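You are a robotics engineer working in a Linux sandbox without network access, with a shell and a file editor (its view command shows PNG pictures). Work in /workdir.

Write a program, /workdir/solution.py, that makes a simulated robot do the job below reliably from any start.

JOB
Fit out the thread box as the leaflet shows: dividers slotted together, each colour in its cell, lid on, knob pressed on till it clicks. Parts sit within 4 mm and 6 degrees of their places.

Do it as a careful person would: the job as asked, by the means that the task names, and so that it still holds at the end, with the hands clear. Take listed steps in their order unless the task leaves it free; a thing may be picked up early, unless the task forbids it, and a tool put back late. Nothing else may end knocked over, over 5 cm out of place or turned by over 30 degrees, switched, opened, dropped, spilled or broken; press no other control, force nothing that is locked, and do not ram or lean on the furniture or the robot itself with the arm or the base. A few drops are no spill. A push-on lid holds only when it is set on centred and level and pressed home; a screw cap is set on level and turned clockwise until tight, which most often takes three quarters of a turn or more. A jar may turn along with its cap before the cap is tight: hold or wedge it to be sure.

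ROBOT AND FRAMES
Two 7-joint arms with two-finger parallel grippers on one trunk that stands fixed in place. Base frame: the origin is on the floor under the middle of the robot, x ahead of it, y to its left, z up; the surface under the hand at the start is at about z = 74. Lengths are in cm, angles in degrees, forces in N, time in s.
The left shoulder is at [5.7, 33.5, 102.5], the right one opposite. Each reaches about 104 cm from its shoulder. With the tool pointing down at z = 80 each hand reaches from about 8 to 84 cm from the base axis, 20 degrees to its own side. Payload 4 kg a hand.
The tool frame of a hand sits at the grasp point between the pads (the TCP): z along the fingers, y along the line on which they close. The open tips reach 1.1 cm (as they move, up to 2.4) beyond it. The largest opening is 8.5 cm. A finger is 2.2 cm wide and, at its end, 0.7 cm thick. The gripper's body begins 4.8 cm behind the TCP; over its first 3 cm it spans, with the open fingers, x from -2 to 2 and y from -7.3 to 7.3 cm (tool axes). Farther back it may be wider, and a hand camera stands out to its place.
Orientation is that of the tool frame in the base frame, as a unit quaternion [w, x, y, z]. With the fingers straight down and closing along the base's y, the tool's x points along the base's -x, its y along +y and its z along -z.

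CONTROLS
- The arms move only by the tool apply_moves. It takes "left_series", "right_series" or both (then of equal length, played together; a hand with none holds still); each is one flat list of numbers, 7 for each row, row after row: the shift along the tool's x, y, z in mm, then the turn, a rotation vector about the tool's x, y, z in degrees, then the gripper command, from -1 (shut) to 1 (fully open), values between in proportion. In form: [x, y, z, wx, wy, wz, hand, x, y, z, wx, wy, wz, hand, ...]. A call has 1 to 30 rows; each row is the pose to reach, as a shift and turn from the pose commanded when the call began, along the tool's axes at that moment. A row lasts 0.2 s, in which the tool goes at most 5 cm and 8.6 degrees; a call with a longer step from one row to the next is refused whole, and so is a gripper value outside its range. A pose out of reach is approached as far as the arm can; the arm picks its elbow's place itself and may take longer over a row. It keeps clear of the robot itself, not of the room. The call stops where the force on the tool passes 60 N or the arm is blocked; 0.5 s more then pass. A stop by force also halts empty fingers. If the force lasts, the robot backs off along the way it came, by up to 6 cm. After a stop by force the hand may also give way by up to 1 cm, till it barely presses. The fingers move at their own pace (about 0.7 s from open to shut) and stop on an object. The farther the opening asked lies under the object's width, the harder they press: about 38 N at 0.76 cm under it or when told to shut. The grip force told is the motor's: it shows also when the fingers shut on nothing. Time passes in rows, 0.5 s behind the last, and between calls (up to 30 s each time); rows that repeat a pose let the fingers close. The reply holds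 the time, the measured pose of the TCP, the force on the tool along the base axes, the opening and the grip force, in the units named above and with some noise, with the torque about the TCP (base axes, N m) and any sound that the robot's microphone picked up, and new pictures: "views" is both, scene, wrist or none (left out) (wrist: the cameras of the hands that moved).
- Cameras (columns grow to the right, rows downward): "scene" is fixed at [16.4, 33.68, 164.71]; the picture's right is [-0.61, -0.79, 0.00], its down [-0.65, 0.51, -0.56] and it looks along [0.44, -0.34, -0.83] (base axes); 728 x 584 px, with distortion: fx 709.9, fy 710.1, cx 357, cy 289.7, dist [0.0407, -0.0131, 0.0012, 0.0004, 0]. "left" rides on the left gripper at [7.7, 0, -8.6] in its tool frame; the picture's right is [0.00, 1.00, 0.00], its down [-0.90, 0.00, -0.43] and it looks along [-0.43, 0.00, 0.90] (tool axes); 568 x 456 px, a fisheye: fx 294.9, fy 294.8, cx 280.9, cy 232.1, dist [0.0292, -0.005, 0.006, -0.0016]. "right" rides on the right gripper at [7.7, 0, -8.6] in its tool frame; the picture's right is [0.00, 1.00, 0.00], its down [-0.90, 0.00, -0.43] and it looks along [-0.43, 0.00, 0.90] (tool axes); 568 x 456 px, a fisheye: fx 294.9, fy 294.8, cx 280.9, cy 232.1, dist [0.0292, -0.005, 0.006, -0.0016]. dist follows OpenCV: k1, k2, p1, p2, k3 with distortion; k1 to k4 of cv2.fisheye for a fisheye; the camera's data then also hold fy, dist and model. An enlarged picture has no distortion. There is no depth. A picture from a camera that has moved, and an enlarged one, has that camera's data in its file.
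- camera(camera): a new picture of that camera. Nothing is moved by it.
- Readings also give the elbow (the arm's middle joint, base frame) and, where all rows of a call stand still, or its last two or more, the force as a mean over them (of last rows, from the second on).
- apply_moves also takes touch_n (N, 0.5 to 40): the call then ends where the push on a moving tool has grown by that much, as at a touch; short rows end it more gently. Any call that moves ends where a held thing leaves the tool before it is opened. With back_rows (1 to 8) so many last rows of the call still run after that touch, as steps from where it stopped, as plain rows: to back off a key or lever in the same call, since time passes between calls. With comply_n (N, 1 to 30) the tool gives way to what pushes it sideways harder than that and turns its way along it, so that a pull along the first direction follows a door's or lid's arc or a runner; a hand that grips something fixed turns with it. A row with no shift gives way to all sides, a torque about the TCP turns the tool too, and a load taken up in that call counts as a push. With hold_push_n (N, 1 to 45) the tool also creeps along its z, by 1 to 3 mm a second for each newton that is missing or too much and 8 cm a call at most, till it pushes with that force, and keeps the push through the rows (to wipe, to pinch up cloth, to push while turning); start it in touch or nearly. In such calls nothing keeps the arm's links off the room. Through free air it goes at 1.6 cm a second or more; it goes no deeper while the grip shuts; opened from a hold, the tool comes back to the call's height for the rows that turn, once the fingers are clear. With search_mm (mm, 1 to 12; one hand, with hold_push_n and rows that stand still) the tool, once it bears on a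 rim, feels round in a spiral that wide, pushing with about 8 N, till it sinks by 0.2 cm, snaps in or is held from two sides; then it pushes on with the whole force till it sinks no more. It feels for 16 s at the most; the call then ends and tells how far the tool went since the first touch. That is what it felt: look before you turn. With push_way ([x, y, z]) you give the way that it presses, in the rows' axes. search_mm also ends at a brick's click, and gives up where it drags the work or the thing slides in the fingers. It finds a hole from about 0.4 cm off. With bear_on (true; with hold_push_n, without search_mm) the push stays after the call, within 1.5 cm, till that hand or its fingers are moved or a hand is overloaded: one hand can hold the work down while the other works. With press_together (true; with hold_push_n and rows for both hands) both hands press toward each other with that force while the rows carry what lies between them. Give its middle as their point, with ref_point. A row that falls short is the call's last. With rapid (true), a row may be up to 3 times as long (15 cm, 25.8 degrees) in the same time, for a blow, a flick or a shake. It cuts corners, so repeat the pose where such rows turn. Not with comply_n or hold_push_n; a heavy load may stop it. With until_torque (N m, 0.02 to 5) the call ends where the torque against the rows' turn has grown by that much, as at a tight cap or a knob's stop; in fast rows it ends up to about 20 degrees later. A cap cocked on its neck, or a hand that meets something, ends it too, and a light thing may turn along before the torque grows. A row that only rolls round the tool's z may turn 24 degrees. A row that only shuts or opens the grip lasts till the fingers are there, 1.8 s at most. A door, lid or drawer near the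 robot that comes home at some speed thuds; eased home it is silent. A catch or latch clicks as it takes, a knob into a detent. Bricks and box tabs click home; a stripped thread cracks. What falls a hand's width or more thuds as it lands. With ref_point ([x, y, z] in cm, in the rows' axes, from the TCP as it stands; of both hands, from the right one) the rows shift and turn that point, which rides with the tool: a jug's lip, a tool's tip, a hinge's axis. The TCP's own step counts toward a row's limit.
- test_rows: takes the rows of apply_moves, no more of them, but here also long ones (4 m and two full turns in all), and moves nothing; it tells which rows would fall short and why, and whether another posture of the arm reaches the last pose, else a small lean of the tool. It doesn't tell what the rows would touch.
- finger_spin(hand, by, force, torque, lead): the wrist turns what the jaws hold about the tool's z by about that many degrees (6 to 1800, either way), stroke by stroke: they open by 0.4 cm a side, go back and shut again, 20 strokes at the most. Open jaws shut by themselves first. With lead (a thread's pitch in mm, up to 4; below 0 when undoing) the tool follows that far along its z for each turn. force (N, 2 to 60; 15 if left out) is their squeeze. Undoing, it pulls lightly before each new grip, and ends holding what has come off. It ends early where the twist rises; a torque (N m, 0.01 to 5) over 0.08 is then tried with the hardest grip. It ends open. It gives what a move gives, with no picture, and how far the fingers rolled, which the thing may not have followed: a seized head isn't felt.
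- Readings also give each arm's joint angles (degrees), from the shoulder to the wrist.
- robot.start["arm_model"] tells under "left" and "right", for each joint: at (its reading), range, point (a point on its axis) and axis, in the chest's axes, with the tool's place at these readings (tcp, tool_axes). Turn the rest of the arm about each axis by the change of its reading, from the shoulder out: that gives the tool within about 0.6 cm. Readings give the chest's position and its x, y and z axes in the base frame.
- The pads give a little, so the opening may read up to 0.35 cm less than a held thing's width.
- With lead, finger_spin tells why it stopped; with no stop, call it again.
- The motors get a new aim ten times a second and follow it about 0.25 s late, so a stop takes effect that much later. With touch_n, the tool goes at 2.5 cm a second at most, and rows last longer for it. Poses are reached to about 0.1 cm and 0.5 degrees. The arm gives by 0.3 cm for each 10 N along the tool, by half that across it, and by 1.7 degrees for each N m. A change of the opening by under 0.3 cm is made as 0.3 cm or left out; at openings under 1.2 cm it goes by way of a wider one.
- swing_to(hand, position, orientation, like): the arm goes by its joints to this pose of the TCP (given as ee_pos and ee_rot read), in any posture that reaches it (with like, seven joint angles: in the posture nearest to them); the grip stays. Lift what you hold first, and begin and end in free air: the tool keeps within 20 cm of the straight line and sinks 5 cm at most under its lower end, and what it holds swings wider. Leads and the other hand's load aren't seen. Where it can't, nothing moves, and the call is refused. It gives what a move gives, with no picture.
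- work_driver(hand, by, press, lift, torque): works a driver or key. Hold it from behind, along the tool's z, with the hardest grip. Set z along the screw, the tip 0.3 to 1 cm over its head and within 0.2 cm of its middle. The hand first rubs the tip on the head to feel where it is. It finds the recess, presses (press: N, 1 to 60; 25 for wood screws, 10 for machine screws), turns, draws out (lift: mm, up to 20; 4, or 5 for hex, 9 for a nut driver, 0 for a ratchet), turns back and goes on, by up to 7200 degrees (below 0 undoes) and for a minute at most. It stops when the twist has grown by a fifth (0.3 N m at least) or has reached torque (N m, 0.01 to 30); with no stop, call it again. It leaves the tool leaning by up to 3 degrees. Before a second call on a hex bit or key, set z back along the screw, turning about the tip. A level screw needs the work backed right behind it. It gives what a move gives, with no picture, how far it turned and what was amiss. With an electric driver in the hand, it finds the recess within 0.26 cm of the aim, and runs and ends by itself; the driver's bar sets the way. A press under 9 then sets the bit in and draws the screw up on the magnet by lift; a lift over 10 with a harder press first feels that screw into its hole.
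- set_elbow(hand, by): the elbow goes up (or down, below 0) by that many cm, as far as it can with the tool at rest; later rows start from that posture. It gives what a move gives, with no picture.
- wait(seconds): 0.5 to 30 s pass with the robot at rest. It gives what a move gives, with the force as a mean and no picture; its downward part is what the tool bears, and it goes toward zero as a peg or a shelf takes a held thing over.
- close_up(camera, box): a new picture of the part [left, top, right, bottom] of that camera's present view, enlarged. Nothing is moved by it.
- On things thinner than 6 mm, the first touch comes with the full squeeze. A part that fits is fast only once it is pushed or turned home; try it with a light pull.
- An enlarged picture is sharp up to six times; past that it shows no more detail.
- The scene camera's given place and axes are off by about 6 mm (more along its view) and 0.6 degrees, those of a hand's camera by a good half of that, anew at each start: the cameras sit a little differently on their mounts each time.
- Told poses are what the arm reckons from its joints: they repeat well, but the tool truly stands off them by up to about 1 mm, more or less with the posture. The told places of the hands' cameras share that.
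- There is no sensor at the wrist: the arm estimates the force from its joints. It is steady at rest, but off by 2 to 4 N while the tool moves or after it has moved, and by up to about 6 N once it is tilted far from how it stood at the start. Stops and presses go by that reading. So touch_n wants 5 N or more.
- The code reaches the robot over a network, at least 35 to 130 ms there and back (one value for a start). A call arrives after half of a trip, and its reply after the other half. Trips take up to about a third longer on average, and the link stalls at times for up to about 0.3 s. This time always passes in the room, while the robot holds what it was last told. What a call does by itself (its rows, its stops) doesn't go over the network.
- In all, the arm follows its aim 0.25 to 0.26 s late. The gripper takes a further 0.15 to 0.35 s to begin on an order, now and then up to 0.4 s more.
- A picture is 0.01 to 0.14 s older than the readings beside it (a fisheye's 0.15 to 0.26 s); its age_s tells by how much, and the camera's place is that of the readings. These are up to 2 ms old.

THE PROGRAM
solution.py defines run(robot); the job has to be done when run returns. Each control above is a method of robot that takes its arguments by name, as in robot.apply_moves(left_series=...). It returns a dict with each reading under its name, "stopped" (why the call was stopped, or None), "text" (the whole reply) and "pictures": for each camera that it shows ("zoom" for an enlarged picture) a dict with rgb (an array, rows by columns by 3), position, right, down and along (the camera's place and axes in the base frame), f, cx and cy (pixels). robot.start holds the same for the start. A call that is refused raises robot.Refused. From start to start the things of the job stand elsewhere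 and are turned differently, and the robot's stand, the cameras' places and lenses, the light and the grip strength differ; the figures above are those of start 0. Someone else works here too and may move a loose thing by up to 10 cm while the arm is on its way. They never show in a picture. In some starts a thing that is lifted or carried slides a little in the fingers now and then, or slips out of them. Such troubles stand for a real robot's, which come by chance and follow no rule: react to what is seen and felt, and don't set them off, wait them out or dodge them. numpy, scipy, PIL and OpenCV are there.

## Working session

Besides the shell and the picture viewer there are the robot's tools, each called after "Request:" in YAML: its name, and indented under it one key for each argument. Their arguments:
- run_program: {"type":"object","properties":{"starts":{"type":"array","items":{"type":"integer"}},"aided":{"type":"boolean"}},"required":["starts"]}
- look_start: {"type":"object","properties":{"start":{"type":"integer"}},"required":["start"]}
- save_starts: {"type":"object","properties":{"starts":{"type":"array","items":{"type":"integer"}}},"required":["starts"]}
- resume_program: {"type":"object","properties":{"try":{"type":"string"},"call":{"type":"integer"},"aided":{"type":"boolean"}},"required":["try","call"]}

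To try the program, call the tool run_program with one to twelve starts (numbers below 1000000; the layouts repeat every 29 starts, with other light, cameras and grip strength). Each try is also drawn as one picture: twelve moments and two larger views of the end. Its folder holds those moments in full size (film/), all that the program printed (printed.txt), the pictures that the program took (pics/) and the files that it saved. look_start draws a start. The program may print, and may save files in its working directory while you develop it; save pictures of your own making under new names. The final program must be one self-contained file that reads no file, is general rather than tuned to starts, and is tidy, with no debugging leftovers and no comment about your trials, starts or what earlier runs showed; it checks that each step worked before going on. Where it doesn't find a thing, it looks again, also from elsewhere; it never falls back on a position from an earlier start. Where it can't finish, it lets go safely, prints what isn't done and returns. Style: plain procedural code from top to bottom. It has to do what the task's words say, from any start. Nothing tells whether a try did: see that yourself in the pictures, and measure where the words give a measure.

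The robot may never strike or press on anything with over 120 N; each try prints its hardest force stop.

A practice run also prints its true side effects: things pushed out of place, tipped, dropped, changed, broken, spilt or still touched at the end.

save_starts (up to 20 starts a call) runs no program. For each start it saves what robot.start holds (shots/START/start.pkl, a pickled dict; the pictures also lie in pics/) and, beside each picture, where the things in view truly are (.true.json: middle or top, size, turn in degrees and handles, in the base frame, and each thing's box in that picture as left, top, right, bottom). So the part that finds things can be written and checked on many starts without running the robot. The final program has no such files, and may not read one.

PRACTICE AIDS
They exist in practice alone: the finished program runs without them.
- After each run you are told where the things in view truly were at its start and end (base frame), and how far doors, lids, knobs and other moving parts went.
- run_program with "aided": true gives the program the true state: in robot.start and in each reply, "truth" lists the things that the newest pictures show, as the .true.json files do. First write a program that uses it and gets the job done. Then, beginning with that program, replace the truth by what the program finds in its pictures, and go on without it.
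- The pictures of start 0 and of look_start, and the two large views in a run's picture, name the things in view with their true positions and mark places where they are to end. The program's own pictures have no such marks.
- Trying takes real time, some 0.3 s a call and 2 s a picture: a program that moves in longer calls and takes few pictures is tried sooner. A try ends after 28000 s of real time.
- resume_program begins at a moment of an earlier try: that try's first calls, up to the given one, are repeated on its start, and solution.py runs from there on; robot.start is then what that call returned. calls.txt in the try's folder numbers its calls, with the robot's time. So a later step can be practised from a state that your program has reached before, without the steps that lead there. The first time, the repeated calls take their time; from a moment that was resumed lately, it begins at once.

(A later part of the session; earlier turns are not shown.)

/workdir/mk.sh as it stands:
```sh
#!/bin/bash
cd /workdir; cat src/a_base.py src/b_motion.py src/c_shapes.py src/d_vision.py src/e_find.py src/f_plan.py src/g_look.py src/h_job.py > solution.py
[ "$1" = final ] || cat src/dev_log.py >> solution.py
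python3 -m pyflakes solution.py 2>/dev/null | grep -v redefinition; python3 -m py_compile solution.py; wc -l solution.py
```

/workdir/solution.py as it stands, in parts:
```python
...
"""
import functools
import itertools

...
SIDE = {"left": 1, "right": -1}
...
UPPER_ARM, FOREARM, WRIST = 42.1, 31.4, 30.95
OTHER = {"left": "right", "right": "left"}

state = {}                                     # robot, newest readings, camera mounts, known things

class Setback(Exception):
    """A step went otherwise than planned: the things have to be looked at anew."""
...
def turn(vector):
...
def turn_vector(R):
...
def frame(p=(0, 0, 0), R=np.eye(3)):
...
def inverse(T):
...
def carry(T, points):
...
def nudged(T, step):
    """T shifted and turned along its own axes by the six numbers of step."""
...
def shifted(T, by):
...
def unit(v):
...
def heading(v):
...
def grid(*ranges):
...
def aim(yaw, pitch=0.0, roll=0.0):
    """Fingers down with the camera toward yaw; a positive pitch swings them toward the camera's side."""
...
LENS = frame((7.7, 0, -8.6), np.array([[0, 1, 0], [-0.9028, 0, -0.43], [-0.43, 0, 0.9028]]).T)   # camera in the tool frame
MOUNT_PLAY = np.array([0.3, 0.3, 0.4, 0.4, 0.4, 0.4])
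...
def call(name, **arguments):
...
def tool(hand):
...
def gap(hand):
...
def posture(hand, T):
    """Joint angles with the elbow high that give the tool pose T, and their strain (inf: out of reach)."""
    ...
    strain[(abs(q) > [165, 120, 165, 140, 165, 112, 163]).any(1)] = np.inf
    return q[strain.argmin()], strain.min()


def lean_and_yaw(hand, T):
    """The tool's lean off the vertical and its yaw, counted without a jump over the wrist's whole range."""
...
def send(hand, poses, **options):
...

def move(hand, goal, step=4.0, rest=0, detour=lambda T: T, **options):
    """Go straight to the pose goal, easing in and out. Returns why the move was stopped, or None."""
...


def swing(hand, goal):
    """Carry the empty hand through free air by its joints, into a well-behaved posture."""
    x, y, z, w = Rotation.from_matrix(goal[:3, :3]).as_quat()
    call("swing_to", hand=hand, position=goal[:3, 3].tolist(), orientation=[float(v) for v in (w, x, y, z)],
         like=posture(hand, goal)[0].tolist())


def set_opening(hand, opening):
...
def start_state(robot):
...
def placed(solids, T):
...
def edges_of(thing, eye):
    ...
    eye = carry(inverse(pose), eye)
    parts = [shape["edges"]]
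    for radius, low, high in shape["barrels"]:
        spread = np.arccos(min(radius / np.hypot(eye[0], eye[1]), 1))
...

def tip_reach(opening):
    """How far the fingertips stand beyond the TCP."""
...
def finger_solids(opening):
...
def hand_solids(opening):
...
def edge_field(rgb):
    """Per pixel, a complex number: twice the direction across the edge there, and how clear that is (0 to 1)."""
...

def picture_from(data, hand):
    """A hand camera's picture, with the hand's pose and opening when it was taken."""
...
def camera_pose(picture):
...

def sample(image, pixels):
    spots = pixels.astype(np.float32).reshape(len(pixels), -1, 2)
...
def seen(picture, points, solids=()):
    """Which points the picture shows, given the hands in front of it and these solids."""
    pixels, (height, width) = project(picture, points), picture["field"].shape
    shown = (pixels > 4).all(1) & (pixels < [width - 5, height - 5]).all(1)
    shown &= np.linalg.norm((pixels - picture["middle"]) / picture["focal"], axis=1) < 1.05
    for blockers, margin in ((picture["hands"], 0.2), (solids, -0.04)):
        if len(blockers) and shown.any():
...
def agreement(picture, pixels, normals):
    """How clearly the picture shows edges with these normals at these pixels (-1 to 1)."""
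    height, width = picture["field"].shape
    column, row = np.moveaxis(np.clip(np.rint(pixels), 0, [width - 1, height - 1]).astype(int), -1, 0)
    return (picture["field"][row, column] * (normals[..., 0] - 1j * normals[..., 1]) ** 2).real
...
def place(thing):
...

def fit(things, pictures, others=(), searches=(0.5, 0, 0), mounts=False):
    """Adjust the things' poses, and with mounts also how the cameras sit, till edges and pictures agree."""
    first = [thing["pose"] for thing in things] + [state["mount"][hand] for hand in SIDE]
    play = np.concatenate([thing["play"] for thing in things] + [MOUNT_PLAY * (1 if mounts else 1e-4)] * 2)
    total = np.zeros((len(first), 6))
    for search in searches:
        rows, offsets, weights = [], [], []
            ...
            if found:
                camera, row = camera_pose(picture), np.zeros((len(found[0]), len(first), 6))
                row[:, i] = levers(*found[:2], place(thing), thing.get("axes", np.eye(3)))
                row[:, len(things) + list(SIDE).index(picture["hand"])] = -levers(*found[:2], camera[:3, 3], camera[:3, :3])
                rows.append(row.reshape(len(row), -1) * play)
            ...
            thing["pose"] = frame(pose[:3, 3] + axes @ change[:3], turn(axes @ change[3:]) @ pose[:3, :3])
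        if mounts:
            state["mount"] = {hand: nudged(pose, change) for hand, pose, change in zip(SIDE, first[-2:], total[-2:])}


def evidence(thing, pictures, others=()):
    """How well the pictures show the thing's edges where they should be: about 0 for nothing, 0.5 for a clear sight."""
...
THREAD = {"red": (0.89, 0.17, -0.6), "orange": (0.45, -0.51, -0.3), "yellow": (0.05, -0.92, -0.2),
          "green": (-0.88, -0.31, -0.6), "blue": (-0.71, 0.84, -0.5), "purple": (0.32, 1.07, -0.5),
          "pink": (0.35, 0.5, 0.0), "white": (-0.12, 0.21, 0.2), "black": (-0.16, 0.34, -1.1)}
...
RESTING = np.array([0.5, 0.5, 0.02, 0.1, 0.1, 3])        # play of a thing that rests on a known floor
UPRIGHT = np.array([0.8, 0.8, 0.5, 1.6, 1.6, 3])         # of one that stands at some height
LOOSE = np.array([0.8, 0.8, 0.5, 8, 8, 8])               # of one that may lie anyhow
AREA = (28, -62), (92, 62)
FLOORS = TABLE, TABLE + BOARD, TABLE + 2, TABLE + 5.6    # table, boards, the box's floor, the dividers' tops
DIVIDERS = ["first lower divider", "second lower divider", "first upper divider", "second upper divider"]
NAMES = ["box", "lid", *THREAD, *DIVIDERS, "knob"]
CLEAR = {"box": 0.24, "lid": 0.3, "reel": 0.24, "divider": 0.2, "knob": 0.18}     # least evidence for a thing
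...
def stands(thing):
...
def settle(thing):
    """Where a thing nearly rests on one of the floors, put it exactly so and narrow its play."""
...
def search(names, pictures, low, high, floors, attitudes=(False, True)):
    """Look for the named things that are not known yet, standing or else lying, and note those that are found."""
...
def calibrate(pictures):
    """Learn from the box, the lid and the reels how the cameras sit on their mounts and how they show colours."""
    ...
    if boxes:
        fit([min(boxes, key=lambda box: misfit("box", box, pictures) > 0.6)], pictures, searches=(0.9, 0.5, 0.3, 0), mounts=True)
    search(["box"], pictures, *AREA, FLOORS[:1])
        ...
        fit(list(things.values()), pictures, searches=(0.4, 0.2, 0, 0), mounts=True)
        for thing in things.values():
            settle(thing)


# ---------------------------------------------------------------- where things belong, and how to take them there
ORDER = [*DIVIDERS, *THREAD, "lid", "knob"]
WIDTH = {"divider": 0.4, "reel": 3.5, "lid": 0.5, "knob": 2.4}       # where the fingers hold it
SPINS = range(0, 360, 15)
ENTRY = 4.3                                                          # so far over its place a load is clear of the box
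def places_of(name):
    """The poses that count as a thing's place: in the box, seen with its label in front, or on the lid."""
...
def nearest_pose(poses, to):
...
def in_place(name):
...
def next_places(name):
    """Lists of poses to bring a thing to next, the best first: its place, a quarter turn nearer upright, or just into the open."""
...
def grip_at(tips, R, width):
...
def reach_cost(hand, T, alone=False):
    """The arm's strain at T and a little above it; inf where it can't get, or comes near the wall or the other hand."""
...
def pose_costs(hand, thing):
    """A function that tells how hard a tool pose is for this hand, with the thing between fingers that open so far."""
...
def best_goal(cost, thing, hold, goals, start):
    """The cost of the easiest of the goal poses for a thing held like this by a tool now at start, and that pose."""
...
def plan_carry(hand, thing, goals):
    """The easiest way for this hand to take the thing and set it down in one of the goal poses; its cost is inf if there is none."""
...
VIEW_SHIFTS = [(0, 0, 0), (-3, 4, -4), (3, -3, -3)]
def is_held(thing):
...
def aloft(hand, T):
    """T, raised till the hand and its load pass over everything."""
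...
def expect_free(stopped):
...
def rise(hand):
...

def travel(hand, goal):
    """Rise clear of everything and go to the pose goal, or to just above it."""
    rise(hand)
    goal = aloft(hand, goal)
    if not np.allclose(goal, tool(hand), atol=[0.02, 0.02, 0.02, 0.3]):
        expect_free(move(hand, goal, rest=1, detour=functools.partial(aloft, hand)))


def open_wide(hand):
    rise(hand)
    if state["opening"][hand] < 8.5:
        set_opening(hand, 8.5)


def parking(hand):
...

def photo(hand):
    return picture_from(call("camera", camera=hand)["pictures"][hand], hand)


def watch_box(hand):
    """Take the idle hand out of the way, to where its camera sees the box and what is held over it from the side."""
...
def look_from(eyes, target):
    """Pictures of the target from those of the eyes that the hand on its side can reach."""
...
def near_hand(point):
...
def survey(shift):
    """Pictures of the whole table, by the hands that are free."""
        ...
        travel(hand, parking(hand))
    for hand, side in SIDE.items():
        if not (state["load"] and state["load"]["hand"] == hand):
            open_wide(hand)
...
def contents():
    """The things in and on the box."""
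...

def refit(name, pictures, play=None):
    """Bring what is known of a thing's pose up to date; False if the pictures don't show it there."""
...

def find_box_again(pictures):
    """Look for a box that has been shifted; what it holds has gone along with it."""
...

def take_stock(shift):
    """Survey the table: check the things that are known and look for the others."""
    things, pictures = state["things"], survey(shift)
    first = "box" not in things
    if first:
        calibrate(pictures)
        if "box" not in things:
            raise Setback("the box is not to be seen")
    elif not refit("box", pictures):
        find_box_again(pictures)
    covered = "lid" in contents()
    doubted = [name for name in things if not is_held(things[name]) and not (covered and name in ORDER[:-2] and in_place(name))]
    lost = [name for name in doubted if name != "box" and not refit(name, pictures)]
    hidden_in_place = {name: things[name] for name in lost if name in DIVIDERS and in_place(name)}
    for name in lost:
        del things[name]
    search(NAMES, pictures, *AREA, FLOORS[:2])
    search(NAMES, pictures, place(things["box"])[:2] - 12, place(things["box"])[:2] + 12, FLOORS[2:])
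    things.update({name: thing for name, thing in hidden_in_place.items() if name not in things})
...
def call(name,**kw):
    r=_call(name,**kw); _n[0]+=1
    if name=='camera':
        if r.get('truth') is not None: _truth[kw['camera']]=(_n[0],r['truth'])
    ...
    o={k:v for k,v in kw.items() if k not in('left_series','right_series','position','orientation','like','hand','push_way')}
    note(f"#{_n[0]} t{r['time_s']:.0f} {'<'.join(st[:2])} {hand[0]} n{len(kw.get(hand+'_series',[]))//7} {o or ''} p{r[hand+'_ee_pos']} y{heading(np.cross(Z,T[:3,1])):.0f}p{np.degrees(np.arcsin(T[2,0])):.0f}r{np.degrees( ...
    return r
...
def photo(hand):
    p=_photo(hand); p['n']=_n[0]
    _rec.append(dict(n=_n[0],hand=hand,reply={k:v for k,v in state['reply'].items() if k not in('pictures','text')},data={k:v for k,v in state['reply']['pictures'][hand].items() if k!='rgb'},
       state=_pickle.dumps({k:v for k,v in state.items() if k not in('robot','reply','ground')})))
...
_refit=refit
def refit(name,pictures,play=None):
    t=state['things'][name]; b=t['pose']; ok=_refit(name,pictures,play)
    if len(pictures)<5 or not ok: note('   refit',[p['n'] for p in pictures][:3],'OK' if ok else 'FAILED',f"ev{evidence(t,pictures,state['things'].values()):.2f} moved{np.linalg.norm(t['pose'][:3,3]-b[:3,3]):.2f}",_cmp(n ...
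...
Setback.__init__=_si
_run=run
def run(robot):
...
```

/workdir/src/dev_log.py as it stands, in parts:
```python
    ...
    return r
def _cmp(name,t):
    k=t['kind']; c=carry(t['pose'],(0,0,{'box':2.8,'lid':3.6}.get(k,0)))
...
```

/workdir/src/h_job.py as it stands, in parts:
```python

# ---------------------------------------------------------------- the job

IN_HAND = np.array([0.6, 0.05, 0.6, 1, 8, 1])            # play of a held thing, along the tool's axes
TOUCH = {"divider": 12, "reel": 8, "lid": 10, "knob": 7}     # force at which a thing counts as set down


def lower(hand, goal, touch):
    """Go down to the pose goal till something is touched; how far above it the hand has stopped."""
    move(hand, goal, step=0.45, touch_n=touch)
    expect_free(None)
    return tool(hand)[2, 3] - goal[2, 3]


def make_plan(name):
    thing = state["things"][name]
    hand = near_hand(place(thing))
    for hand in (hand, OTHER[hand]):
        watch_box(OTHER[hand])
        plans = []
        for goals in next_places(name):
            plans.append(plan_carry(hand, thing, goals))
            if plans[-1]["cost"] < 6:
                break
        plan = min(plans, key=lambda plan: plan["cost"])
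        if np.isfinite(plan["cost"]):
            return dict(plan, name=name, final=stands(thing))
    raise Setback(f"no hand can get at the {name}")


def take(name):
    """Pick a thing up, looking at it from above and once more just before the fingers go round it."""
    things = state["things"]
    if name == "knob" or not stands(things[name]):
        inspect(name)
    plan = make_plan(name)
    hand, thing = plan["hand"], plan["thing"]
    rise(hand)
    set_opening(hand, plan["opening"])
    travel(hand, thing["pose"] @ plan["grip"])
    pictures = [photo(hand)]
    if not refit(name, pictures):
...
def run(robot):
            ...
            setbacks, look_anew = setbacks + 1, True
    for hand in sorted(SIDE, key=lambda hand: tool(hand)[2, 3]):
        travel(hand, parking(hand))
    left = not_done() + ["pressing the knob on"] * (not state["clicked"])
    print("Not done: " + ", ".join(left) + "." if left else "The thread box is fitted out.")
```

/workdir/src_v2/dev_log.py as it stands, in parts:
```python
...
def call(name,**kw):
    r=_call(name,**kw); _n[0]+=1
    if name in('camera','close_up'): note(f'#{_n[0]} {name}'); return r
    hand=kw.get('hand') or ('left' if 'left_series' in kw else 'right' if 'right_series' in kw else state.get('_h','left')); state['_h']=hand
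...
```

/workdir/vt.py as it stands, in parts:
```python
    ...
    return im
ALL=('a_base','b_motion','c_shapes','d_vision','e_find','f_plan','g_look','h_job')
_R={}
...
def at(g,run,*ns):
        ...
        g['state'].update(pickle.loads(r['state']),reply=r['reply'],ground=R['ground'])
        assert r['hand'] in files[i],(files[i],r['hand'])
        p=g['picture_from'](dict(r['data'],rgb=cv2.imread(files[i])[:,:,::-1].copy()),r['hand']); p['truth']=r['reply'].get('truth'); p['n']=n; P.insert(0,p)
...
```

View /workdir/view/m.png

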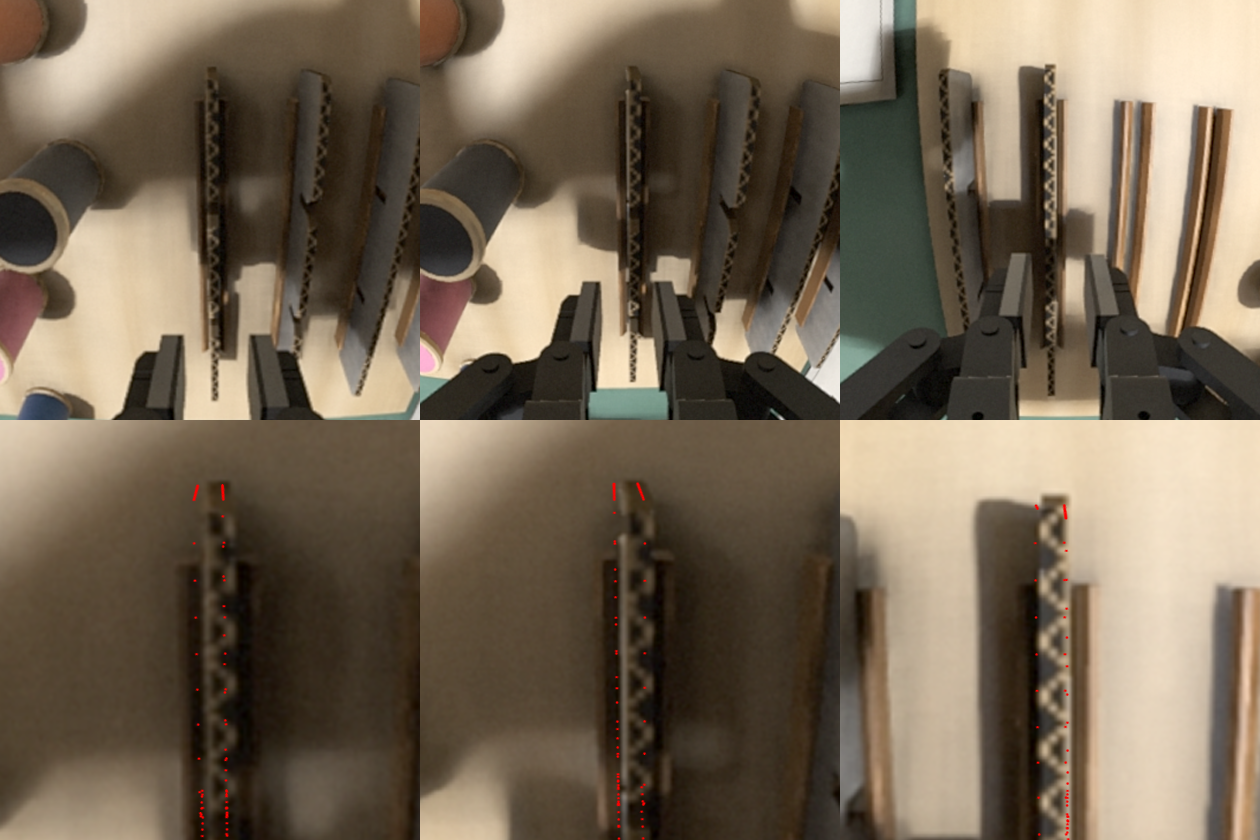

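```bash
cd /workdir; mkdir -p src_v3; cp src/*.py src_v3/; python3 - <<'E'
import re
def sub(f,a,b,n=1):
    s=open(f'src/{f}.py').read(); assert s.count(a)>=1,(f,a); 
    assert n!=1 or s.count(a)==1,(f,a,s.count(a)); open(f'src/{f}.py','w').write(s.replace(a,b))
def cut(f,a,b,new):
    s=open(f'src/{f}.py').read(); i=s.index(a); j=s.index(b,i) if b else len(s); open(f'src/{f}.py','w').write(s[:i]+new+s[j:])
sub('a_base','import functools\n','import contextlib\nimport functools\n')
sub('a_base','OTHER = {"left": "right", "right": "left"}\n','OTHER = {"left": "right", "right": "left"}\nELBOW_LIMIT = -45                              # a wall stands to the right: no elbow goes beyond this y\n')
sub('b_motion','''    return q[strain.argmin()], strain.min()
''','''    strain[shoulder[1] + np.minimum(elbow[:, 1], elbow[swivel == 0, 1]) < ELBOW_LIMIT] = np.inf
    return q[strain.argmin()], strain.min()
''')
cut('b_motion','def move(','def swing(','''def way_to(hand, goal, step):
    """Poses that lead straight to the pose goal, easing in and out."""
    start = tool(hand)
    (lean, yaw), (end_lean, end_yaw) = lean_and_yaw(hand, start), lean_and_yaw(hand, goal)
    way, tip, twist = goal[:3, 3] - start[:3, 3], end_lean - lean, end_yaw - yaw
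    count = int(1.25 * max(np.linalg.norm(way) / step, (abs(twist) + np.linalg.norm(tip)) / 7.5)) + 1
    shares = np.arange(1, count + 1) / count
    shares -= 0.04 * np.sin(2 * np.pi * shares)
    return [frame(start[:3, 3] + s * way, turn(lean + s * tip) @ aim(yaw + s * twist)) for s in shares]


def move(hand, goal, step=4.0, **options):
    """Go straight to the pose goal. Returns why the move was stopped, or None."""
    poses = way_to(hand, goal, step)
    for first in range(0, len(poses), 30):
        stopped = send(hand, poses[first:first + 30], **options)
        if stopped:
            return stopped
    return None


def tuck_elbow():
    """Raise the right elbow where it has swung out toward the wall."""
    shoulder, T = state["shoulder"]["right"], tool("right")
    outward = unit(np.cross(T[:3, 3] - WRIST * T[:3, 2] - shoulder, Z))
    if (state["reply"]["right_elbow"] - shoulder) @ outward > 3:
        with contextlib.suppress(state["robot"].Refused):
            call("set_elbow", hand="right", by=15)


''')
sub('b_motion','''    call("swing_to", hand=hand, position=goal[:3, 3].tolist(), orientation=[float(v) for v in (w, x, y, z)],
         like=posture(hand, goal)[0].tolist())''','''    with contextlib.suppress(state["robot"].Refused):
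        call("swing_to", hand=hand, position=goal[:3, 3].tolist(), orientation=[float(v) for v in (w, x, y, z)],
             like=posture(hand, goal)[0].tolist())''')
sub('b_motion','''                 wood={''','''                 lens={hand: lens_of(robot.start["pictures"][hand]) for hand in SIDE},
                 wood={''')
sub('c_shapes','''    parts = [shape["edges"]]
''','''    if thing["kind"] == "divider" and abs(unit(eye)[1]) < 0.11:      # edge on, only its flutes show
        return shape["edges"][:0]
    parts = [shape["edges"]]
''')
cut('d_vision','def picture_from(','def sample(','''def lens_of(data):
    return dict(focal=np.array([data["f"], data.get("fy", data["f"])]), middle=np.array([data["cx"], data["cy"]]),
                bend=data.get("dist"), size=np.array(data["rgb"].shape[1::-1]))


def picture_from(data, hand):
    """A hand camera's picture, with the camera's pose and what the hands hid when it was taken."""
    rgb = data["rgb"].astype(np.float32)
    told = frame(carry(tool(hand), LENS[:3, 3]), np.stack([data["right"], data["down"], data["along"]], 1))
    hands = placed(finger_solids(gap(hand)), tool(hand)) + placed(hand_solids(gap(OTHER[hand])), tool(OTHER[hand]))
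    return dict(lens_of(data), hand=hand, told=told, camera=told @ state["mount"][hand], hands=hands, rgb=rgb, field=edge_field(rgb))


def eye_of(picture):
    return picture["camera"][:3, 3]


def project(picture, points):
    points = carry(inverse(picture["camera"]), points)
    off = np.linalg.norm(points[..., :2], axis=-1, keepdims=True) + 1e-9
    angle = np.minimum(np.arctan2(off, points[..., 2:]), 1.3)
    bent = np.tan(angle) if picture["bend"] is None else angle * np.polyval([*picture["bend"][::-1], 1], angle ** 2)
    return points[..., :2] * bent / off * picture["focal"] + picture["middle"]


''')
sub('d_vision','''    pixels, (height, width) = project(picture, points), picture["field"].shape
    shown = (pixels > 4).all(1) & (pixels < [width - 5, height - 5]).all(1)
    shown &= np.linalg.norm((pixels - picture["middle"]) / picture["focal"], axis=1) < 1.05
''','''    pixels = project(picture, points)
    shown = (pixels > 4).all(1) & (pixels < picture["size"] - 5).all(1)
    shown &= unit(points - eye_of(picture)) @ picture["camera"][:3, 2] > 0.52
''')
sub('d_vision','''    height, width = picture["field"].shape
    column, row = np.moveaxis(np.clip(np.rint(pixels), 0, [width - 1, height - 1]).astype(int), -1, 0)''','''    column, row = np.moveaxis(np.clip(np.rint(pixels), 0, picture["size"] - 1).astype(int), -1, 0)''')
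sub('d_vision','''def fit(things, pictures, others=(), searches=(0.5, 0, 0), mounts=False):
    """Adjust the things' poses, and with mounts also how the cameras sit, till edges and pictures agree."""
    first = [thing["pose"] for thing in things] + [state["mount"][hand] for hand in SIDE]
    play = np.concatenate([thing["play"] for thing in things] + [MOUNT_PLAY * (1 if mounts else 1e-4)] * 2)
    total = np.zeros((len(first), 6))
''','''def fit(things, pictures, others=(), searches=(0.5, 0, 0), free=()):
    """Adjust the things' poses, and the cameras of the hands named as free, till edges and pictures agree."""
    first, cameras = [thing["pose"] for thing in things], [picture["camera"] for picture in pictures]
    play = np.concatenate([thing["play"] for thing in things] + [MOUNT_PLAY * (1 if hand in free else 1e-5) for hand in SIDE])
    total, column = np.zeros((len(things) + 2, 6)), dict(zip(SIDE, (-2, -1)))
''')
sub('d_vision','camera, row = camera_pose(picture), np.zeros((len(found[0]), len(first), 6))','camera, row = picture["camera"], np.zeros((len(found[0]), *total.shape))')
sub('d_vision','row[:, len(things) + list(SIDE).index(picture["hand"])] =','row[:, column[picture["hand"]]] =')
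sub('d_vision','''        if mounts:
            state["mount"] = {hand: nudged(pose, change) for hand, pose, change in zip(SIDE, first[-2:], total[-2:])}
''','''        for picture, camera in zip(pictures, cameras):
            picture["camera"] = nudged(camera, total[column[picture["hand"]]])
''')
sub('e_find','mounts=True','free=SIDE',2)
sub('e_find','''        for thing in things.values():
            settle(thing)
''','''        for thing in things.values():
            settle(thing)
    state["mount"].update({picture["hand"]: inverse(picture["told"]) @ picture["camera"] for picture in pictures})
''')
cut('g_look','def travel(','def open_wide(','''def travel(hand, goal):
    """Rise clear of everything and go to the pose goal, or to just above it."""
    rise(hand)
    goal, longest = aloft(hand, goal), 26 if hand == "left" else 9
    if np.allclose(goal, tool(hand), atol=[0.02, 0.02, 0.02, 0.3]):
        return
    poses = [aloft(hand, T) for T in way_to(hand, goal, 4.0)] + [goal]
    for part in np.array_split(poses, -(-len(poses) // longest)):
        expect_free(send(hand, part))
        tuck_elbow()


''')
cut('g_look','def photo(','def watch_box(','''def photo(hand, target=None):
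    """A picture by the hand's camera; with a target, an enlarged one of the 15 cm round that."""
    lens = dict(state["lens"][hand], camera=tool(hand) @ LENS)
    if target is not None:
        half = 15 * lens["focal"] / np.linalg.norm(target - eye_of(lens))
        corners = np.clip(project(lens, target) + [-half, half], 0, lens["size"] - 1).astype(int)
        if np.ptp(corners, axis=0).min() > 60:
            return picture_from(call("close_up", camera=hand, box=corners.ravel().tolist())["pictures"]["zoom"], hand)
    return picture_from(call("camera", camera=hand)["pictures"][hand], hand)


''')
cut('g_look','def refit(','def find_box_again(','''def refit(name, pictures, play=None, free=()):
    """Bring what is known of a thing's pose up to date; False if the pictures don't show it there."""
    thing = state["things"][name]
    trial = dict(thing, play=thing["play"] if play is None else play)
    others = [other for other in state["things"].values() if other is not thing]
    fit([trial], pictures, others, (0.7, 0.25, 0, 0), free)
    if evidence(trial, pictures, others) < 0.8 * CLEAR[thing["kind"]]:
        return False
    settle(trial)
    if name == "box":
        move_box(trial["pose"])
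    thing.update(trial)
    return True


''')
cut('g_look','def take_stock(','    if first:\n        map_ground','''def take_stock(shift):
    """Survey the table: check the things that are known and look for the others."""
    things, pictures = state["things"], survey(shift)
    first = "box" not in things
    if first:
        calibrate(pictures)
        if "box" not in things:
            raise Setback("the box is not to be seen")
    elif not refit("box", pictures):
        find_box_again(pictures)
    if state["load"]:
        return
    fixed = ["box"] + [name for name in contents() if in_place(name) and (name in DIVIDERS or name in THREAD and "lid" in contents())]
    for name in [name for name in things if name not in fixed and not refit(name, pictures)]:
        del things[name]
    search(NAMES, pictures, *AREA, FLOORS[:2])
    search(NAMES, pictures, place(things["box"])[:2] - 12, place(things["box"])[:2] + 12, FLOORS[2:])
''')
open('src/h_job.py','w').write('''

# ---------------------------------------------------------------- the job

IN_HAND = np.array([0.4, 0.05, 0.4, 1, 8, 1])            # play of a held thing, along the tool's axes
TOUCH = {"divider": 14, "reel": 8, "lid": 10, "knob": 7}     # force at which a thing counts as set down
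THREADING = [(0.08, 4.9, 6), (0.08, 3.4, 6), (0.45, 3.4, 6), (0.45, 2.9, 0), (0.35, 2.5, 0)]   # along, up and tilt


def lower(hand, goal, touch):
    """Go down to the pose goal till something is touched; how far above it the hand has stopped."""
    move(hand, goal, step=0.45, touch_n=touch)
    expect_free(None)
    return tool(hand)[2, 3] - goal[2, 3]


def make_plan(name):
    thing = state["things"][name]
    hand = near_hand(place(thing))
    for hand in (hand, OTHER[hand]):
        watch_box(OTHER[hand])
        plans = []
        for goals in next_places(name):
            plans.append(plan_carry(hand, thing, goals))
            if plans[-1]["cost"] < 6:
                break
        plan = min(plans, key=lambda plan: plan["cost"])
        if np.isfinite(plan["cost"]):
            return dict(plan, name=name, final=stands(thing))
    raise Setback(f"no hand can get at the {name}")


def close_in(plan):
    """Bring the open hand just over the thing, looking at it twice on the way; at a divider, from its near side."""
    hand, name, thing = plan["hand"], plan["name"], plan["thing"]
    aside = thing["pose"][:3, 1] * np.sign((state["shoulder"][hand] - place(thing)) @ thing["pose"][:3, 1]) * (name in DIVIDERS)
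    travel(hand, shifted(thing["pose"] @ plan["grip"], 9 * aside))
    found = refit(name, [photo(hand)])
    if found and name in DIVIDERS:
        travel(hand, shifted(thing["pose"] @ plan["grip"], 4.5 * aside))
    elif found:
        found = lower(hand, shifted(thing["pose"] @ plan["grip"], 2.4 * Z), 8) < 0.4
    if not (found and refit(name, [photo(hand)])):
        raise Setback(f"the {name} is no longer where it was")
    if name in DIVIDERS:
        travel(hand, thing["pose"] @ plan["grip"])
    else:
        move(hand, shifted(thing["pose"] @ plan["grip"], 2.2 * Z))


def take(name):
    if name == "knob" or not stands(state["things"][name]):
        inspect(name)
    plan = make_plan(name)
    hand, thing = plan["hand"], plan["thing"]
    rise(hand)
    set_opening(hand, plan["opening"])
    close_in(plan)
    if lower(hand, thing["pose"] @ plan["grip"], 8) > 0.25:
        raise Setback(f"the fingers met something at the {name}")
    set_opening(hand, 0)
    if not 0.45 * WIDTH[thing["kind"]] < gap(hand) < WIDTH[thing["kind"]] + 0.3:
        set_opening(hand, plan["opening"])
        raise Setback(f"the fingers missed the {name}")
    state["load"] = dict(plan, origin=thing["pose"])
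    rise(hand)


def both_views(hand, base):
    """Pictures by the working hand and by the watching one, whose camera is matched to the other's on the base."""
    target = (place(state["things"][base]) + tool(hand)[:3, 3]) / 2
    pictures = [photo(hand), photo(OTHER[hand], target)]
    expect_free(None)
    if not refit(base, pictures, free=[OTHER[hand]]):
        raise Setback(f"the {base} is no longer where it was")
    return pictures


def refit_hold(pictures):
    """See how the load sits between the fingers now."""
    load = state["load"]
    thing, T = load["thing"], tool(load["hand"])
    others = [other for other in state["things"].values() if other is not thing]
    trial = dict(thing, play=IN_HAND, axes=T[:3, :3])
    fit([trial], pictures, others, searches=(0.7, 0.4, 0.2, 0, 0))
    if evidence(trial, pictures, others) > 0.6 * CLEAR[thing["kind"]]:
        thing["pose"], load["hold"] = trial["pose"], inverse(T) @ trial["pose"]


def end_pose(choose):
    """The tool pose that puts the load where it is to go: chosen anew, or turned as little as need be."""
    load = state["load"]
    hand, thing = load["hand"], load["thing"]
    goals = places_of(load["name"]) if load["final"] else load["goals"]
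    cost, goal = best_goal(pose_costs(hand, thing), thing, load["hold"], goals, tool(hand)) if choose else (np.inf, None)
    if np.isinf(cost):
        least = min(np.linalg.norm(goal[:3, 3] - place(thing)) for goal in goals)
        goal = nearest_pose([goal for goal in goals if np.linalg.norm(goal[:3, 3] - place(thing)) < least + 1], thing["pose"])
    return goal @ inverse(load["hold"])


def thread_in(hand, end):
    """Put a divider in one end first: that end finds its guide and the wall, and then the other end has room."""
    goal = end @ state["load"]["hold"]
    levels = [frame(goal[:3, 3], turn(Z * (heading(goal[:3, 0]) + half))) for half in (0, 180)]
    ways = [[level @ frame((along, 0, up), turn(Y * tilt)) @ inverse(level) @ end for along, up, tilt in THREADING] for level in levels]
    way = min(ways, key=lambda way: posture(hand, way[0])[1])
    if lower(hand, way[0], 8) > 0.4:
        return False
    poses = [frame(a[:3, 3] + share * (b - a)[:3, 3], turn(share * turn_vector(b[:3, :3] @ a[:3, :3].T)) @ a[:3, :3])
             for a, b in zip(way, way[1:]) for share in np.arange(1, 7) / 6]
    if send(hand, poses, touch_n=TOUCH["divider"]):
        return False
    return lower(hand, shifted(way[-1], -(THREADING[-1][1] + 0.1) * Z), TOUCH["divider"]) < 1.6


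def set_down(hand, end):
    """Lower the load till it stands; False if it is held up on the way."""
    load = state["load"]
    if load["final"] and load["name"] in DIVIDERS:
        return thread_in(hand, end)
    entry = shifted(end, Z * (ENTRY if load["final"] and load["name"] != "knob" else 1.5))
    return lower(hand, entry, 8) < 0.4 and lower(hand, shifted(end, -0.15 * Z), TOUCH[load["thing"]["kind"]]) < 0.5


def press_home(hand, name):
    """Press a divider down with the shut fingertips, and feel by their height that it is seated."""
    move(hand, shifted(tool(hand), 3.2 * Z), step=1)
    set_opening(hand, 0)
    top = place(state["things"]["box"])[2] + 5.6
    tips = carry(tool(hand), grid((-1.1, 1.1), [0], [tip_reach(0)]))
    seated = shifted(tool(hand), (top - tips[:, 2].min()) * Z)
    for depth in (0.4, 0.9):
        if lower(hand, shifted(seated, -depth * Z), 38) < depth + 0.15:
            return
    raise Setback(f"the {name} does not go right down")


def put():
    """Set the load down, aiming by both cameras, and check where it has ended."""
    load = state["load"]
    hand, name, thing = load["hand"], load["name"], load["thing"]
    base = "lid" if name == "knob" else "box"
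    watch_box(OTHER[hand])
    for _ in range(5):
        travel(hand, end_pose(True))
        refit_hold(both_views(hand, base) if load["final"] else [photo(hand), photo(OTHER[hand], place(thing))])
        end = end_pose(False)
        near = np.allclose(end[:3, :3], tool(hand)[:3, :3], atol=0.2) and np.allclose(end[:2, 3], tool(hand)[:2, 3], atol=2.5)
        if near and set_down(hand, end):
            break
    else:
        raise Setback(f"the {name} does not go down into its place")
    state["load"] = None
    set_opening(hand, gap(hand) + 1.1)
    if load["final"] and name in DIVIDERS:
        press_home(hand, name)
    rise(hand)
    pictures = both_views(hand, base) if load["final"] else [photo(hand), photo(OTHER[hand], place(thing))]
    if load["final"] and name in DIVIDERS:
        thing.update(pose=nearest_pose(places_of(name), thing["pose"]), play=RESTING / 5)
    if not refit(name, pictures, thing["play"] if load["final"] and name in DIVIDERS else UPRIGHT if load["final"] else LOOSE):
        raise Setback(f"the {name} is not where it was set down")


def check_contents():
    """Look into the full box from two sides before it is shut."""
    middle = place(state["things"]["box"]) + 6 * Z
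    pictures = look_from([middle + (-7, 7, 22), middle + (-7, -5, 22)], middle)
    if pictures and not all([refit(name, pictures) for name in ("box", *THREAD)]):
        raise Setback("something in the box has moved")


def press_knob():
    """Press on the knob with the shut fingers till it clicks."""
    knob = state["things"]["knob"]
    top, options = carry(knob["pose"], 1.03 * Z), []
    for hand, yaw, pitch in itertools.product(SIDE, SPINS, range(-25, 26, 5)):
        R = aim(yaw, pitch)
        T = grip_at(top + R @ (0.9 * np.sign(pitch), 0, 0), R, 0)
        options.append((reach_cost(hand, T) + (pitch / 10) ** 2, hand, T))
    _, hand, T = min(options, key=lambda option: option[0])
    rise(hand)
    set_opening(hand, 0)
    travel(hand, T)
    lower(hand, shifted(T, -0.3 * Z), 6)
    for force in (27, 34):
        send(hand, [tool(hand)] * 10, hold_push_n=force, push_way=(-T[2, :3]).tolist())
        if "snap" in state["reply"]["text"]:
            state["clicked"] = True
            break
    move(hand, shifted(tool(hand), 5 * Z), step=1)
    if not (refit("knob", both_views(hand, "lid"), UPRIGHT) and state["clicked"]):
        raise Setback("the knob has not clicked on")


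def not_done():
    things = state["things"]
    for number, name in enumerate(ORDER):
        if name not in things or "box" not in things or is_held(things[name]) or not in_place(name):
            return ORDER[number:]
    return []


def next_step():
    """Do the next thing that the leaflet asks for."""
    left = not_done()
    if state["load"]:
        put()
    elif not state["front_known"]:
        find_front()
    elif not left:
        press_knob()
    elif left[0] not in state["things"]:
        raise Setback(f"the {left[0]} is not to be seen")
    elif left[0] == "lid" and not state["contents_checked"]:
        state["contents_checked"] = True
        check_contents()
    else:
        take(left[0])


def put_back():
    """Set a load that can't be placed down again where it came from."""
    if state["load"]:
        state["load"].update(final=False, goals=[state["load"]["origin"]])
        put()


def park():
    for hand in sorted(SIDE, key=lambda hand: tool(hand)[2, 3]):
        travel(hand, parking(hand))


def work(look_anew=True):
    """Go through the leaflet's steps; after a setback, look at everything anew."""
    setbacks = 0
    for _ in range(120):
        if setbacks > MOST_SETBACKS or (state["clicked"] and not not_done()):
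            return
        try:
            if look_anew:
                take_stock(VIEW_SHIFTS[setbacks % len(VIEW_SHIFTS)])
            look_anew = False
            next_step()
        except (Setback, state["robot"].Refused) as setback:
            print(f"Setback: {setback}.")
            setbacks, look_anew = setbacks + 1, True


def finish():
    for step in (put_back, park):
        with contextlib.suppress(Setback, state["robot"].Refused):
            step()
    left = not_done() + ["pressing the knob on"] * (not state["clicked"])
    print("Not done: " + ", ".join(left) + "." if left else "The thread box is fitted out.")


def run(robot):
    start_state(robot)
    for hand in SIDE:
        swing(hand, parking(hand))
    work()
    finish()
''')
sub('h_job','THREADING =','MOST_SETBACKS = 4\nTHREADING =')
sub('g_look','''    for hand in sorted(SIDE, key=lambda hand: tool(hand)[2, 3]):
        travel(hand, parking(hand))
    for hand, side''','''    park()
    for hand, side''')
sub('h_job','''def park():
    for hand in sorted(SIDE, key=lambda hand: tool(hand)[2, 3]):
        travel(hand, parking(hand))


''','')
sub('g_look','def photo(','''def park():
    for hand in sorted(SIDE, key=lambda hand: tool(hand)[2, 3]):
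        travel(hand, parking(hand))


def photo(''')
# dev log
sub('dev_log',"    if name=='camera':","    if name in('camera','close_up'):")
sub('dev_log','''def photo(hand):
    p=_photo(hand); p['n']=_n[0]''','''def photo(hand,target=None):
    p=_photo(hand,target); p['n']=_n[0]; key=hand if p['bend'] is not None else 'zoom\'''')
sub('dev_log',"state['reply']['pictures'][hand].items()","state['reply']['pictures'][key].items()")
sub('dev_log','''def refit(name,pictures,play=None):
    t=state['things'][name]; b=t['pose']; ok=_refit(name,pictures,play)''','''def refit(name,pictures,play=None,free=()):
    t=state['things'][name]; b=t['pose']; ok=_refit(name,pictures,play,free)''')
sub('dev_log',"q{[round(v) for v in r[hand+'_joint angles']]}\"","q{[round(v) for v in r[hand+'_joint angles']]} e{r[hand+'_elbow'][1]:.0f}\"")
cut('dev_log','_run=run',None,'''_ns=next_step; _steps={}
def next_step():
    _steps[_n[0]]=_pickle.dumps({k:v for k,v in state.items() if k not in('robot','reply')}); note('STEP at',_n[0]); _ns()
_run=run
def run(robot):
    t0=_time.time()
    try:
        if robot.start['time_s']>1:
            n,s=_pickle.load(open('/workdir/resume.pkl','rb')); _n[0]=n; state.update(_pickle.loads(s),robot=robot,reply=robot.start); work(False); finish()
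        else: _run(robot)
    except Exception: note(_tb.format_exc()); print(_tb.format_exc()[-600:])
    note('END',round(_time.time()-t0),'s',round(_time.process_time()),'cpu'); _pickle.dump(dict(rec=_rec,steps=_steps,ground=state.get('ground')),open('rec.pkl','wb'))
''')
s=open('vt.py').read()
s=s.replace("assert r['hand'] in files[i],","assert r['hand'] in files[i] or 'zoom' in files[i],")
open('vt.py','w').write(s)
E
./mk.sh; grep -n "camera_pose\|mounts" solution.py; python3 - <<'E'
import json,glob
ys=[]
for s in range(29):
    for t in json.load(open(f'/workdir/shots/{s}/pics/000_scene.true.json'))['things']:
        if t['name']=='thread box': ys.append((s,t['yaw'],t['centre'][:2]))
print(ys)
E
```

```text
1528 solution.py
22:state = {}                                     # robot, newest readings, camera mounts, known things
804:    """Learn from the box, the lid and the reels how the cameras sit on their mounts and how they show colours."""
[(0, -74.0, [63.0, -8.0]), (1, -8.0, [67.2, -9.8]), (2, -94.0, [72.1, 5.7]), (3, 169.0, [70.9, 9.5]), (4, -10.0, [64.1, 10.6]), (5, -92.0, [64.2, -1.6]), (6, -87.0, [65.0, -4.4]), (7, 100.0, [69.4, -4.7]), (8, -85.0, [70.0, 0.7]), (9, 97.0, [66.5, 5.2]), (10, -169.0, [66.2, 3.7]), (11, -93.0, [65.5, 6.6]), (12, -91.0, [64.7, -7.5]), (13, 102.0, [61.2, 9.3]), (14, 80.0, [68.5, -5.4]), (15, -8.0, [64.7, -0.2]), (16, -91.0, [62.7, 5.1]), (17, -176.0, [68.2, 8.0]), (18, -88.0, [68.3, 3.2]), (19, -87.0, [72.0, -6.3]), (20, -90.0, [68.8, 5.2]), (21, 96.0, [66.0, -8.1]), (22, -5.0, [69.9, -5.9]), (23, -90.0, [67.1, -7.8]), (24, -85.0, [63.9, -1.4]), (25, 173.0, [58.7, 1.4]), (26, -1.0, [63.7, 4.9]), (27, -179.0, [61.2, 0.9]), (28, -89.0, [70.0, -5.7])]
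```

```bash
cd /workdir; python3 - <<'E'
s=open('src/dev_log.py').read()
s=s.replace("def _cmp(name,t):","""_send=send
def send(hand,poses,**o):
    state['_goal']=poses[-1]; r=_send(hand,poses,**o); return r
def _cmp(name,t):""")
s=s.replace(" e{r[hand+'_elbow'][1]:.0f}\""," e{r[hand+'_elbow'][1]:.0f}\"+(f\" d{10*(T[:3,3]-state['_goal'][:3,3]).round(2)}{turn_vector(T[:3,:3]@state['_goal'][:3,:3].T).round(1)}\" if name=='apply_moves' else '')")
open('src/dev_log.py','w').write(s)
E
./mk.sh
```

```text
1531 solution.py
```

Request:
run_program:
  starts: [5,11,19]
  aided: true

```text
start 5: the program ran to its end; ended at 1061 s after 574 calls; force stops 0; side effects: none; picture: runs/018_start5/film.png
truly, at the start (base frame, cm): thread box middle [64.2, -1.6, 76.8], turned -92.0 degrees; slotted divider middle [64.9, 28.2, 76.4], turned -90.0 degrees; slotted divider middle [68.7, 28.2, 76.4], turned -90.0 degrees; slotted divider middle [72.5, 28.2, 76.4], turned -90.0 degrees; slotted divider middle [76.3, 28.2, 76.4], turned -90.0 degrees; red reel middle [51.6, 31.3, 77.5], turned 86.0 degrees; orange reel middle [56.6, 38.6, 77.5], turned 65.0 degrees; yellow reel middle [42.9, 38.6, 75.7], turned 85.0 degrees; green reel middle [51.1, -47.0, 75.7], turned -1.0 degrees; blue reel middle [53.4, 15.9, 77.5], turned -140.0 degrees; purple reel middle [54.8, -28.3, 77.5], turned 98.0 degrees; pink reel middle [54.2, 25.3, 77.5], turned -159.0 degrees; white reel middle [47.8, 23.6, 77.5], turned -13.0 degrees; black reel middle [58.3, 31.5, 77.5], turned -90.0 degrees; window lid middle [72.3, -33.4, 78.2], turned 79.0 degrees; lid knob middle [50.0, -26.9, 75.7], turned -117.0 degrees
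truly, at the end (base frame, cm): thread box middle [63.6, -1.0, 76.8], turned -92.0 degrees; slotted divider middle [66.3, -1.1, 77.8], turned -92.0 degrees; slotted divider middle [60.9, -1.0, 77.8], turned -92.0 degrees; slotted divider middle [63.5, -3.7, 77.8], turned -1.0 degrees; slotted divider middle [63.7, 1.6, 77.8], turned -2.0 degrees; red reel middle [69.1, 4.2, 78.9], turned 85.0 degrees; orange reel middle [69.0, -1.1, 78.9], turned 63.0 degrees; yellow reel middle [68.9, -6.5, 78.9], turned -30.0 degrees; green reel middle [63.8, 4.4, 78.9], turned -6.0 degrees; blue reel middle [63.6, -0.9, 78.9], turned -142.0 degrees; purple reel middle [63.5, -6.4, 78.9], turned 85.0 degrees; pink reel middle [58.2, 4.5, 78.9], turned -161.0 degrees; white reel middle [58.2, -0.9, 78.9], turned -14.0 degrees; black reel middle [57.9, -6.2, 78.9], turned -92.0 degrees; window lid middle [63.6, -0.9, 79.6], turned 89.0 degrees; lid knob middle [63.6, -0.9, 83.6], turned -119.0 degrees
Setback: the purple is no longer where it was.
The thread box is fitted out.

start 11: the program ran to its end; ended at 947 s after 506 calls; force stops 0; side effects: none; picture: runs/018_start11/film.png
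truly, at the start (base frame, cm): thread box middle [65.5, 6.6, 76.8], turned -93.0 degrees; slotted divider middle [69.9, 33.2, 76.4], turned -90.0 degrees; slotted divider middle [73.7, 33.2, 76.4], turned -90.0 degrees; slotted divider middle [77.5, 33.2, 76.4], turned -90.0 degrees; slotted divider middle [81.3, 33.2, 76.4], turned -90.0 degrees; red reel middle [55.8, 36.5, 77.5], turned -90.0 degrees; orange reel middle [63.6, 39.8, 77.5], turned 42.0 degrees; yellow reel middle [55.8, 43.2, 77.5], turned -90.0 degrees; green reel middle [56.3, -34.0, 77.5], turned -76.0 degrees; blue reel middle [64.3, 20.3, 77.5], turned -59.0 degrees; purple reel middle [57.4, -10.5, 77.5], turned 104.0 degrees; pink reel middle [57.1, 29.1, 77.5], turned 28.0 degrees; white reel middle [54.3, 22.8, 77.5], turned -98.0 degrees; black reel middle [64.2, 33.7, 77.5], turned 108.0 degrees; window lid middle [73.3, -25.6, 78.2], turned -96.0 degrees; lid knob middle [54.3, -21.9, 75.7], turned 91.0 degrees
truly, at the end (base frame, cm): 
Setback: the lid slipped out of the fingers.
Setback: the box is not to be seen.
Setback: the box is not to be seen.
Setback: the box is not to be seen.
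Setback: the box is not to be seen.
Not done: lid, knob, pressing the knob on.

start 19: the program ran to its end; ended at 1267 s after 667 calls; force stops 0; side effects: none; picture: runs/018_start19/film.png
truly, at the start (base frame, cm): thread box middle [72.0, -6.3, 76.8], turned -87.0 degrees; slotted divider middle [74.9, 23.2, 76.4], turned -90.0 degrees; slotted divider middle [78.7, 23.2, 76.4], turned -90.0 degrees; slotted divider middle [82.5, 23.2, 76.4], turned -90.0 degrees; slotted divider middle [86.3, 23.2, 76.4], turned -90.0 degrees; red reel middle [58.6, 26.3, 77.5], turned -44.0 degrees; orange reel middle [67.9, 28.6, 77.5], turned -127.0 degrees; yellow reel middle [69.7, 18.9, 77.5], turned 59.0 degrees; green reel middle [60.3, -37.3, 77.5], turned -109.0 degrees; blue reel middle [61.7, 11.7, 77.5], turned 156.0 degrees; purple reel middle [62.4, -22.9, 77.5], turned 160.0 degrees; pink reel middle [62.3, 18.4, 77.5], turned -57.0 degrees; white reel middle [52.3, 20.0, 75.7], turned -90.0 degrees; black reel middle [68.3, 12.7, 77.5], turned -107.0 degrees; window lid middle [77.6, -40.6, 78.2], turned 178.0 degrees; lid knob middle [61.9, -46.4, 75.7], turned 177.0 degrees
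truly, at the end (base frame, cm): 
Setback: the green slipped out of the fingers.
Setback: the fingers missed the lid.
Setback: the fingers missed the lid.
Setback: the knob is no longer where it was.
Setback: no hand can get at the knob.
Not done: knob.
```

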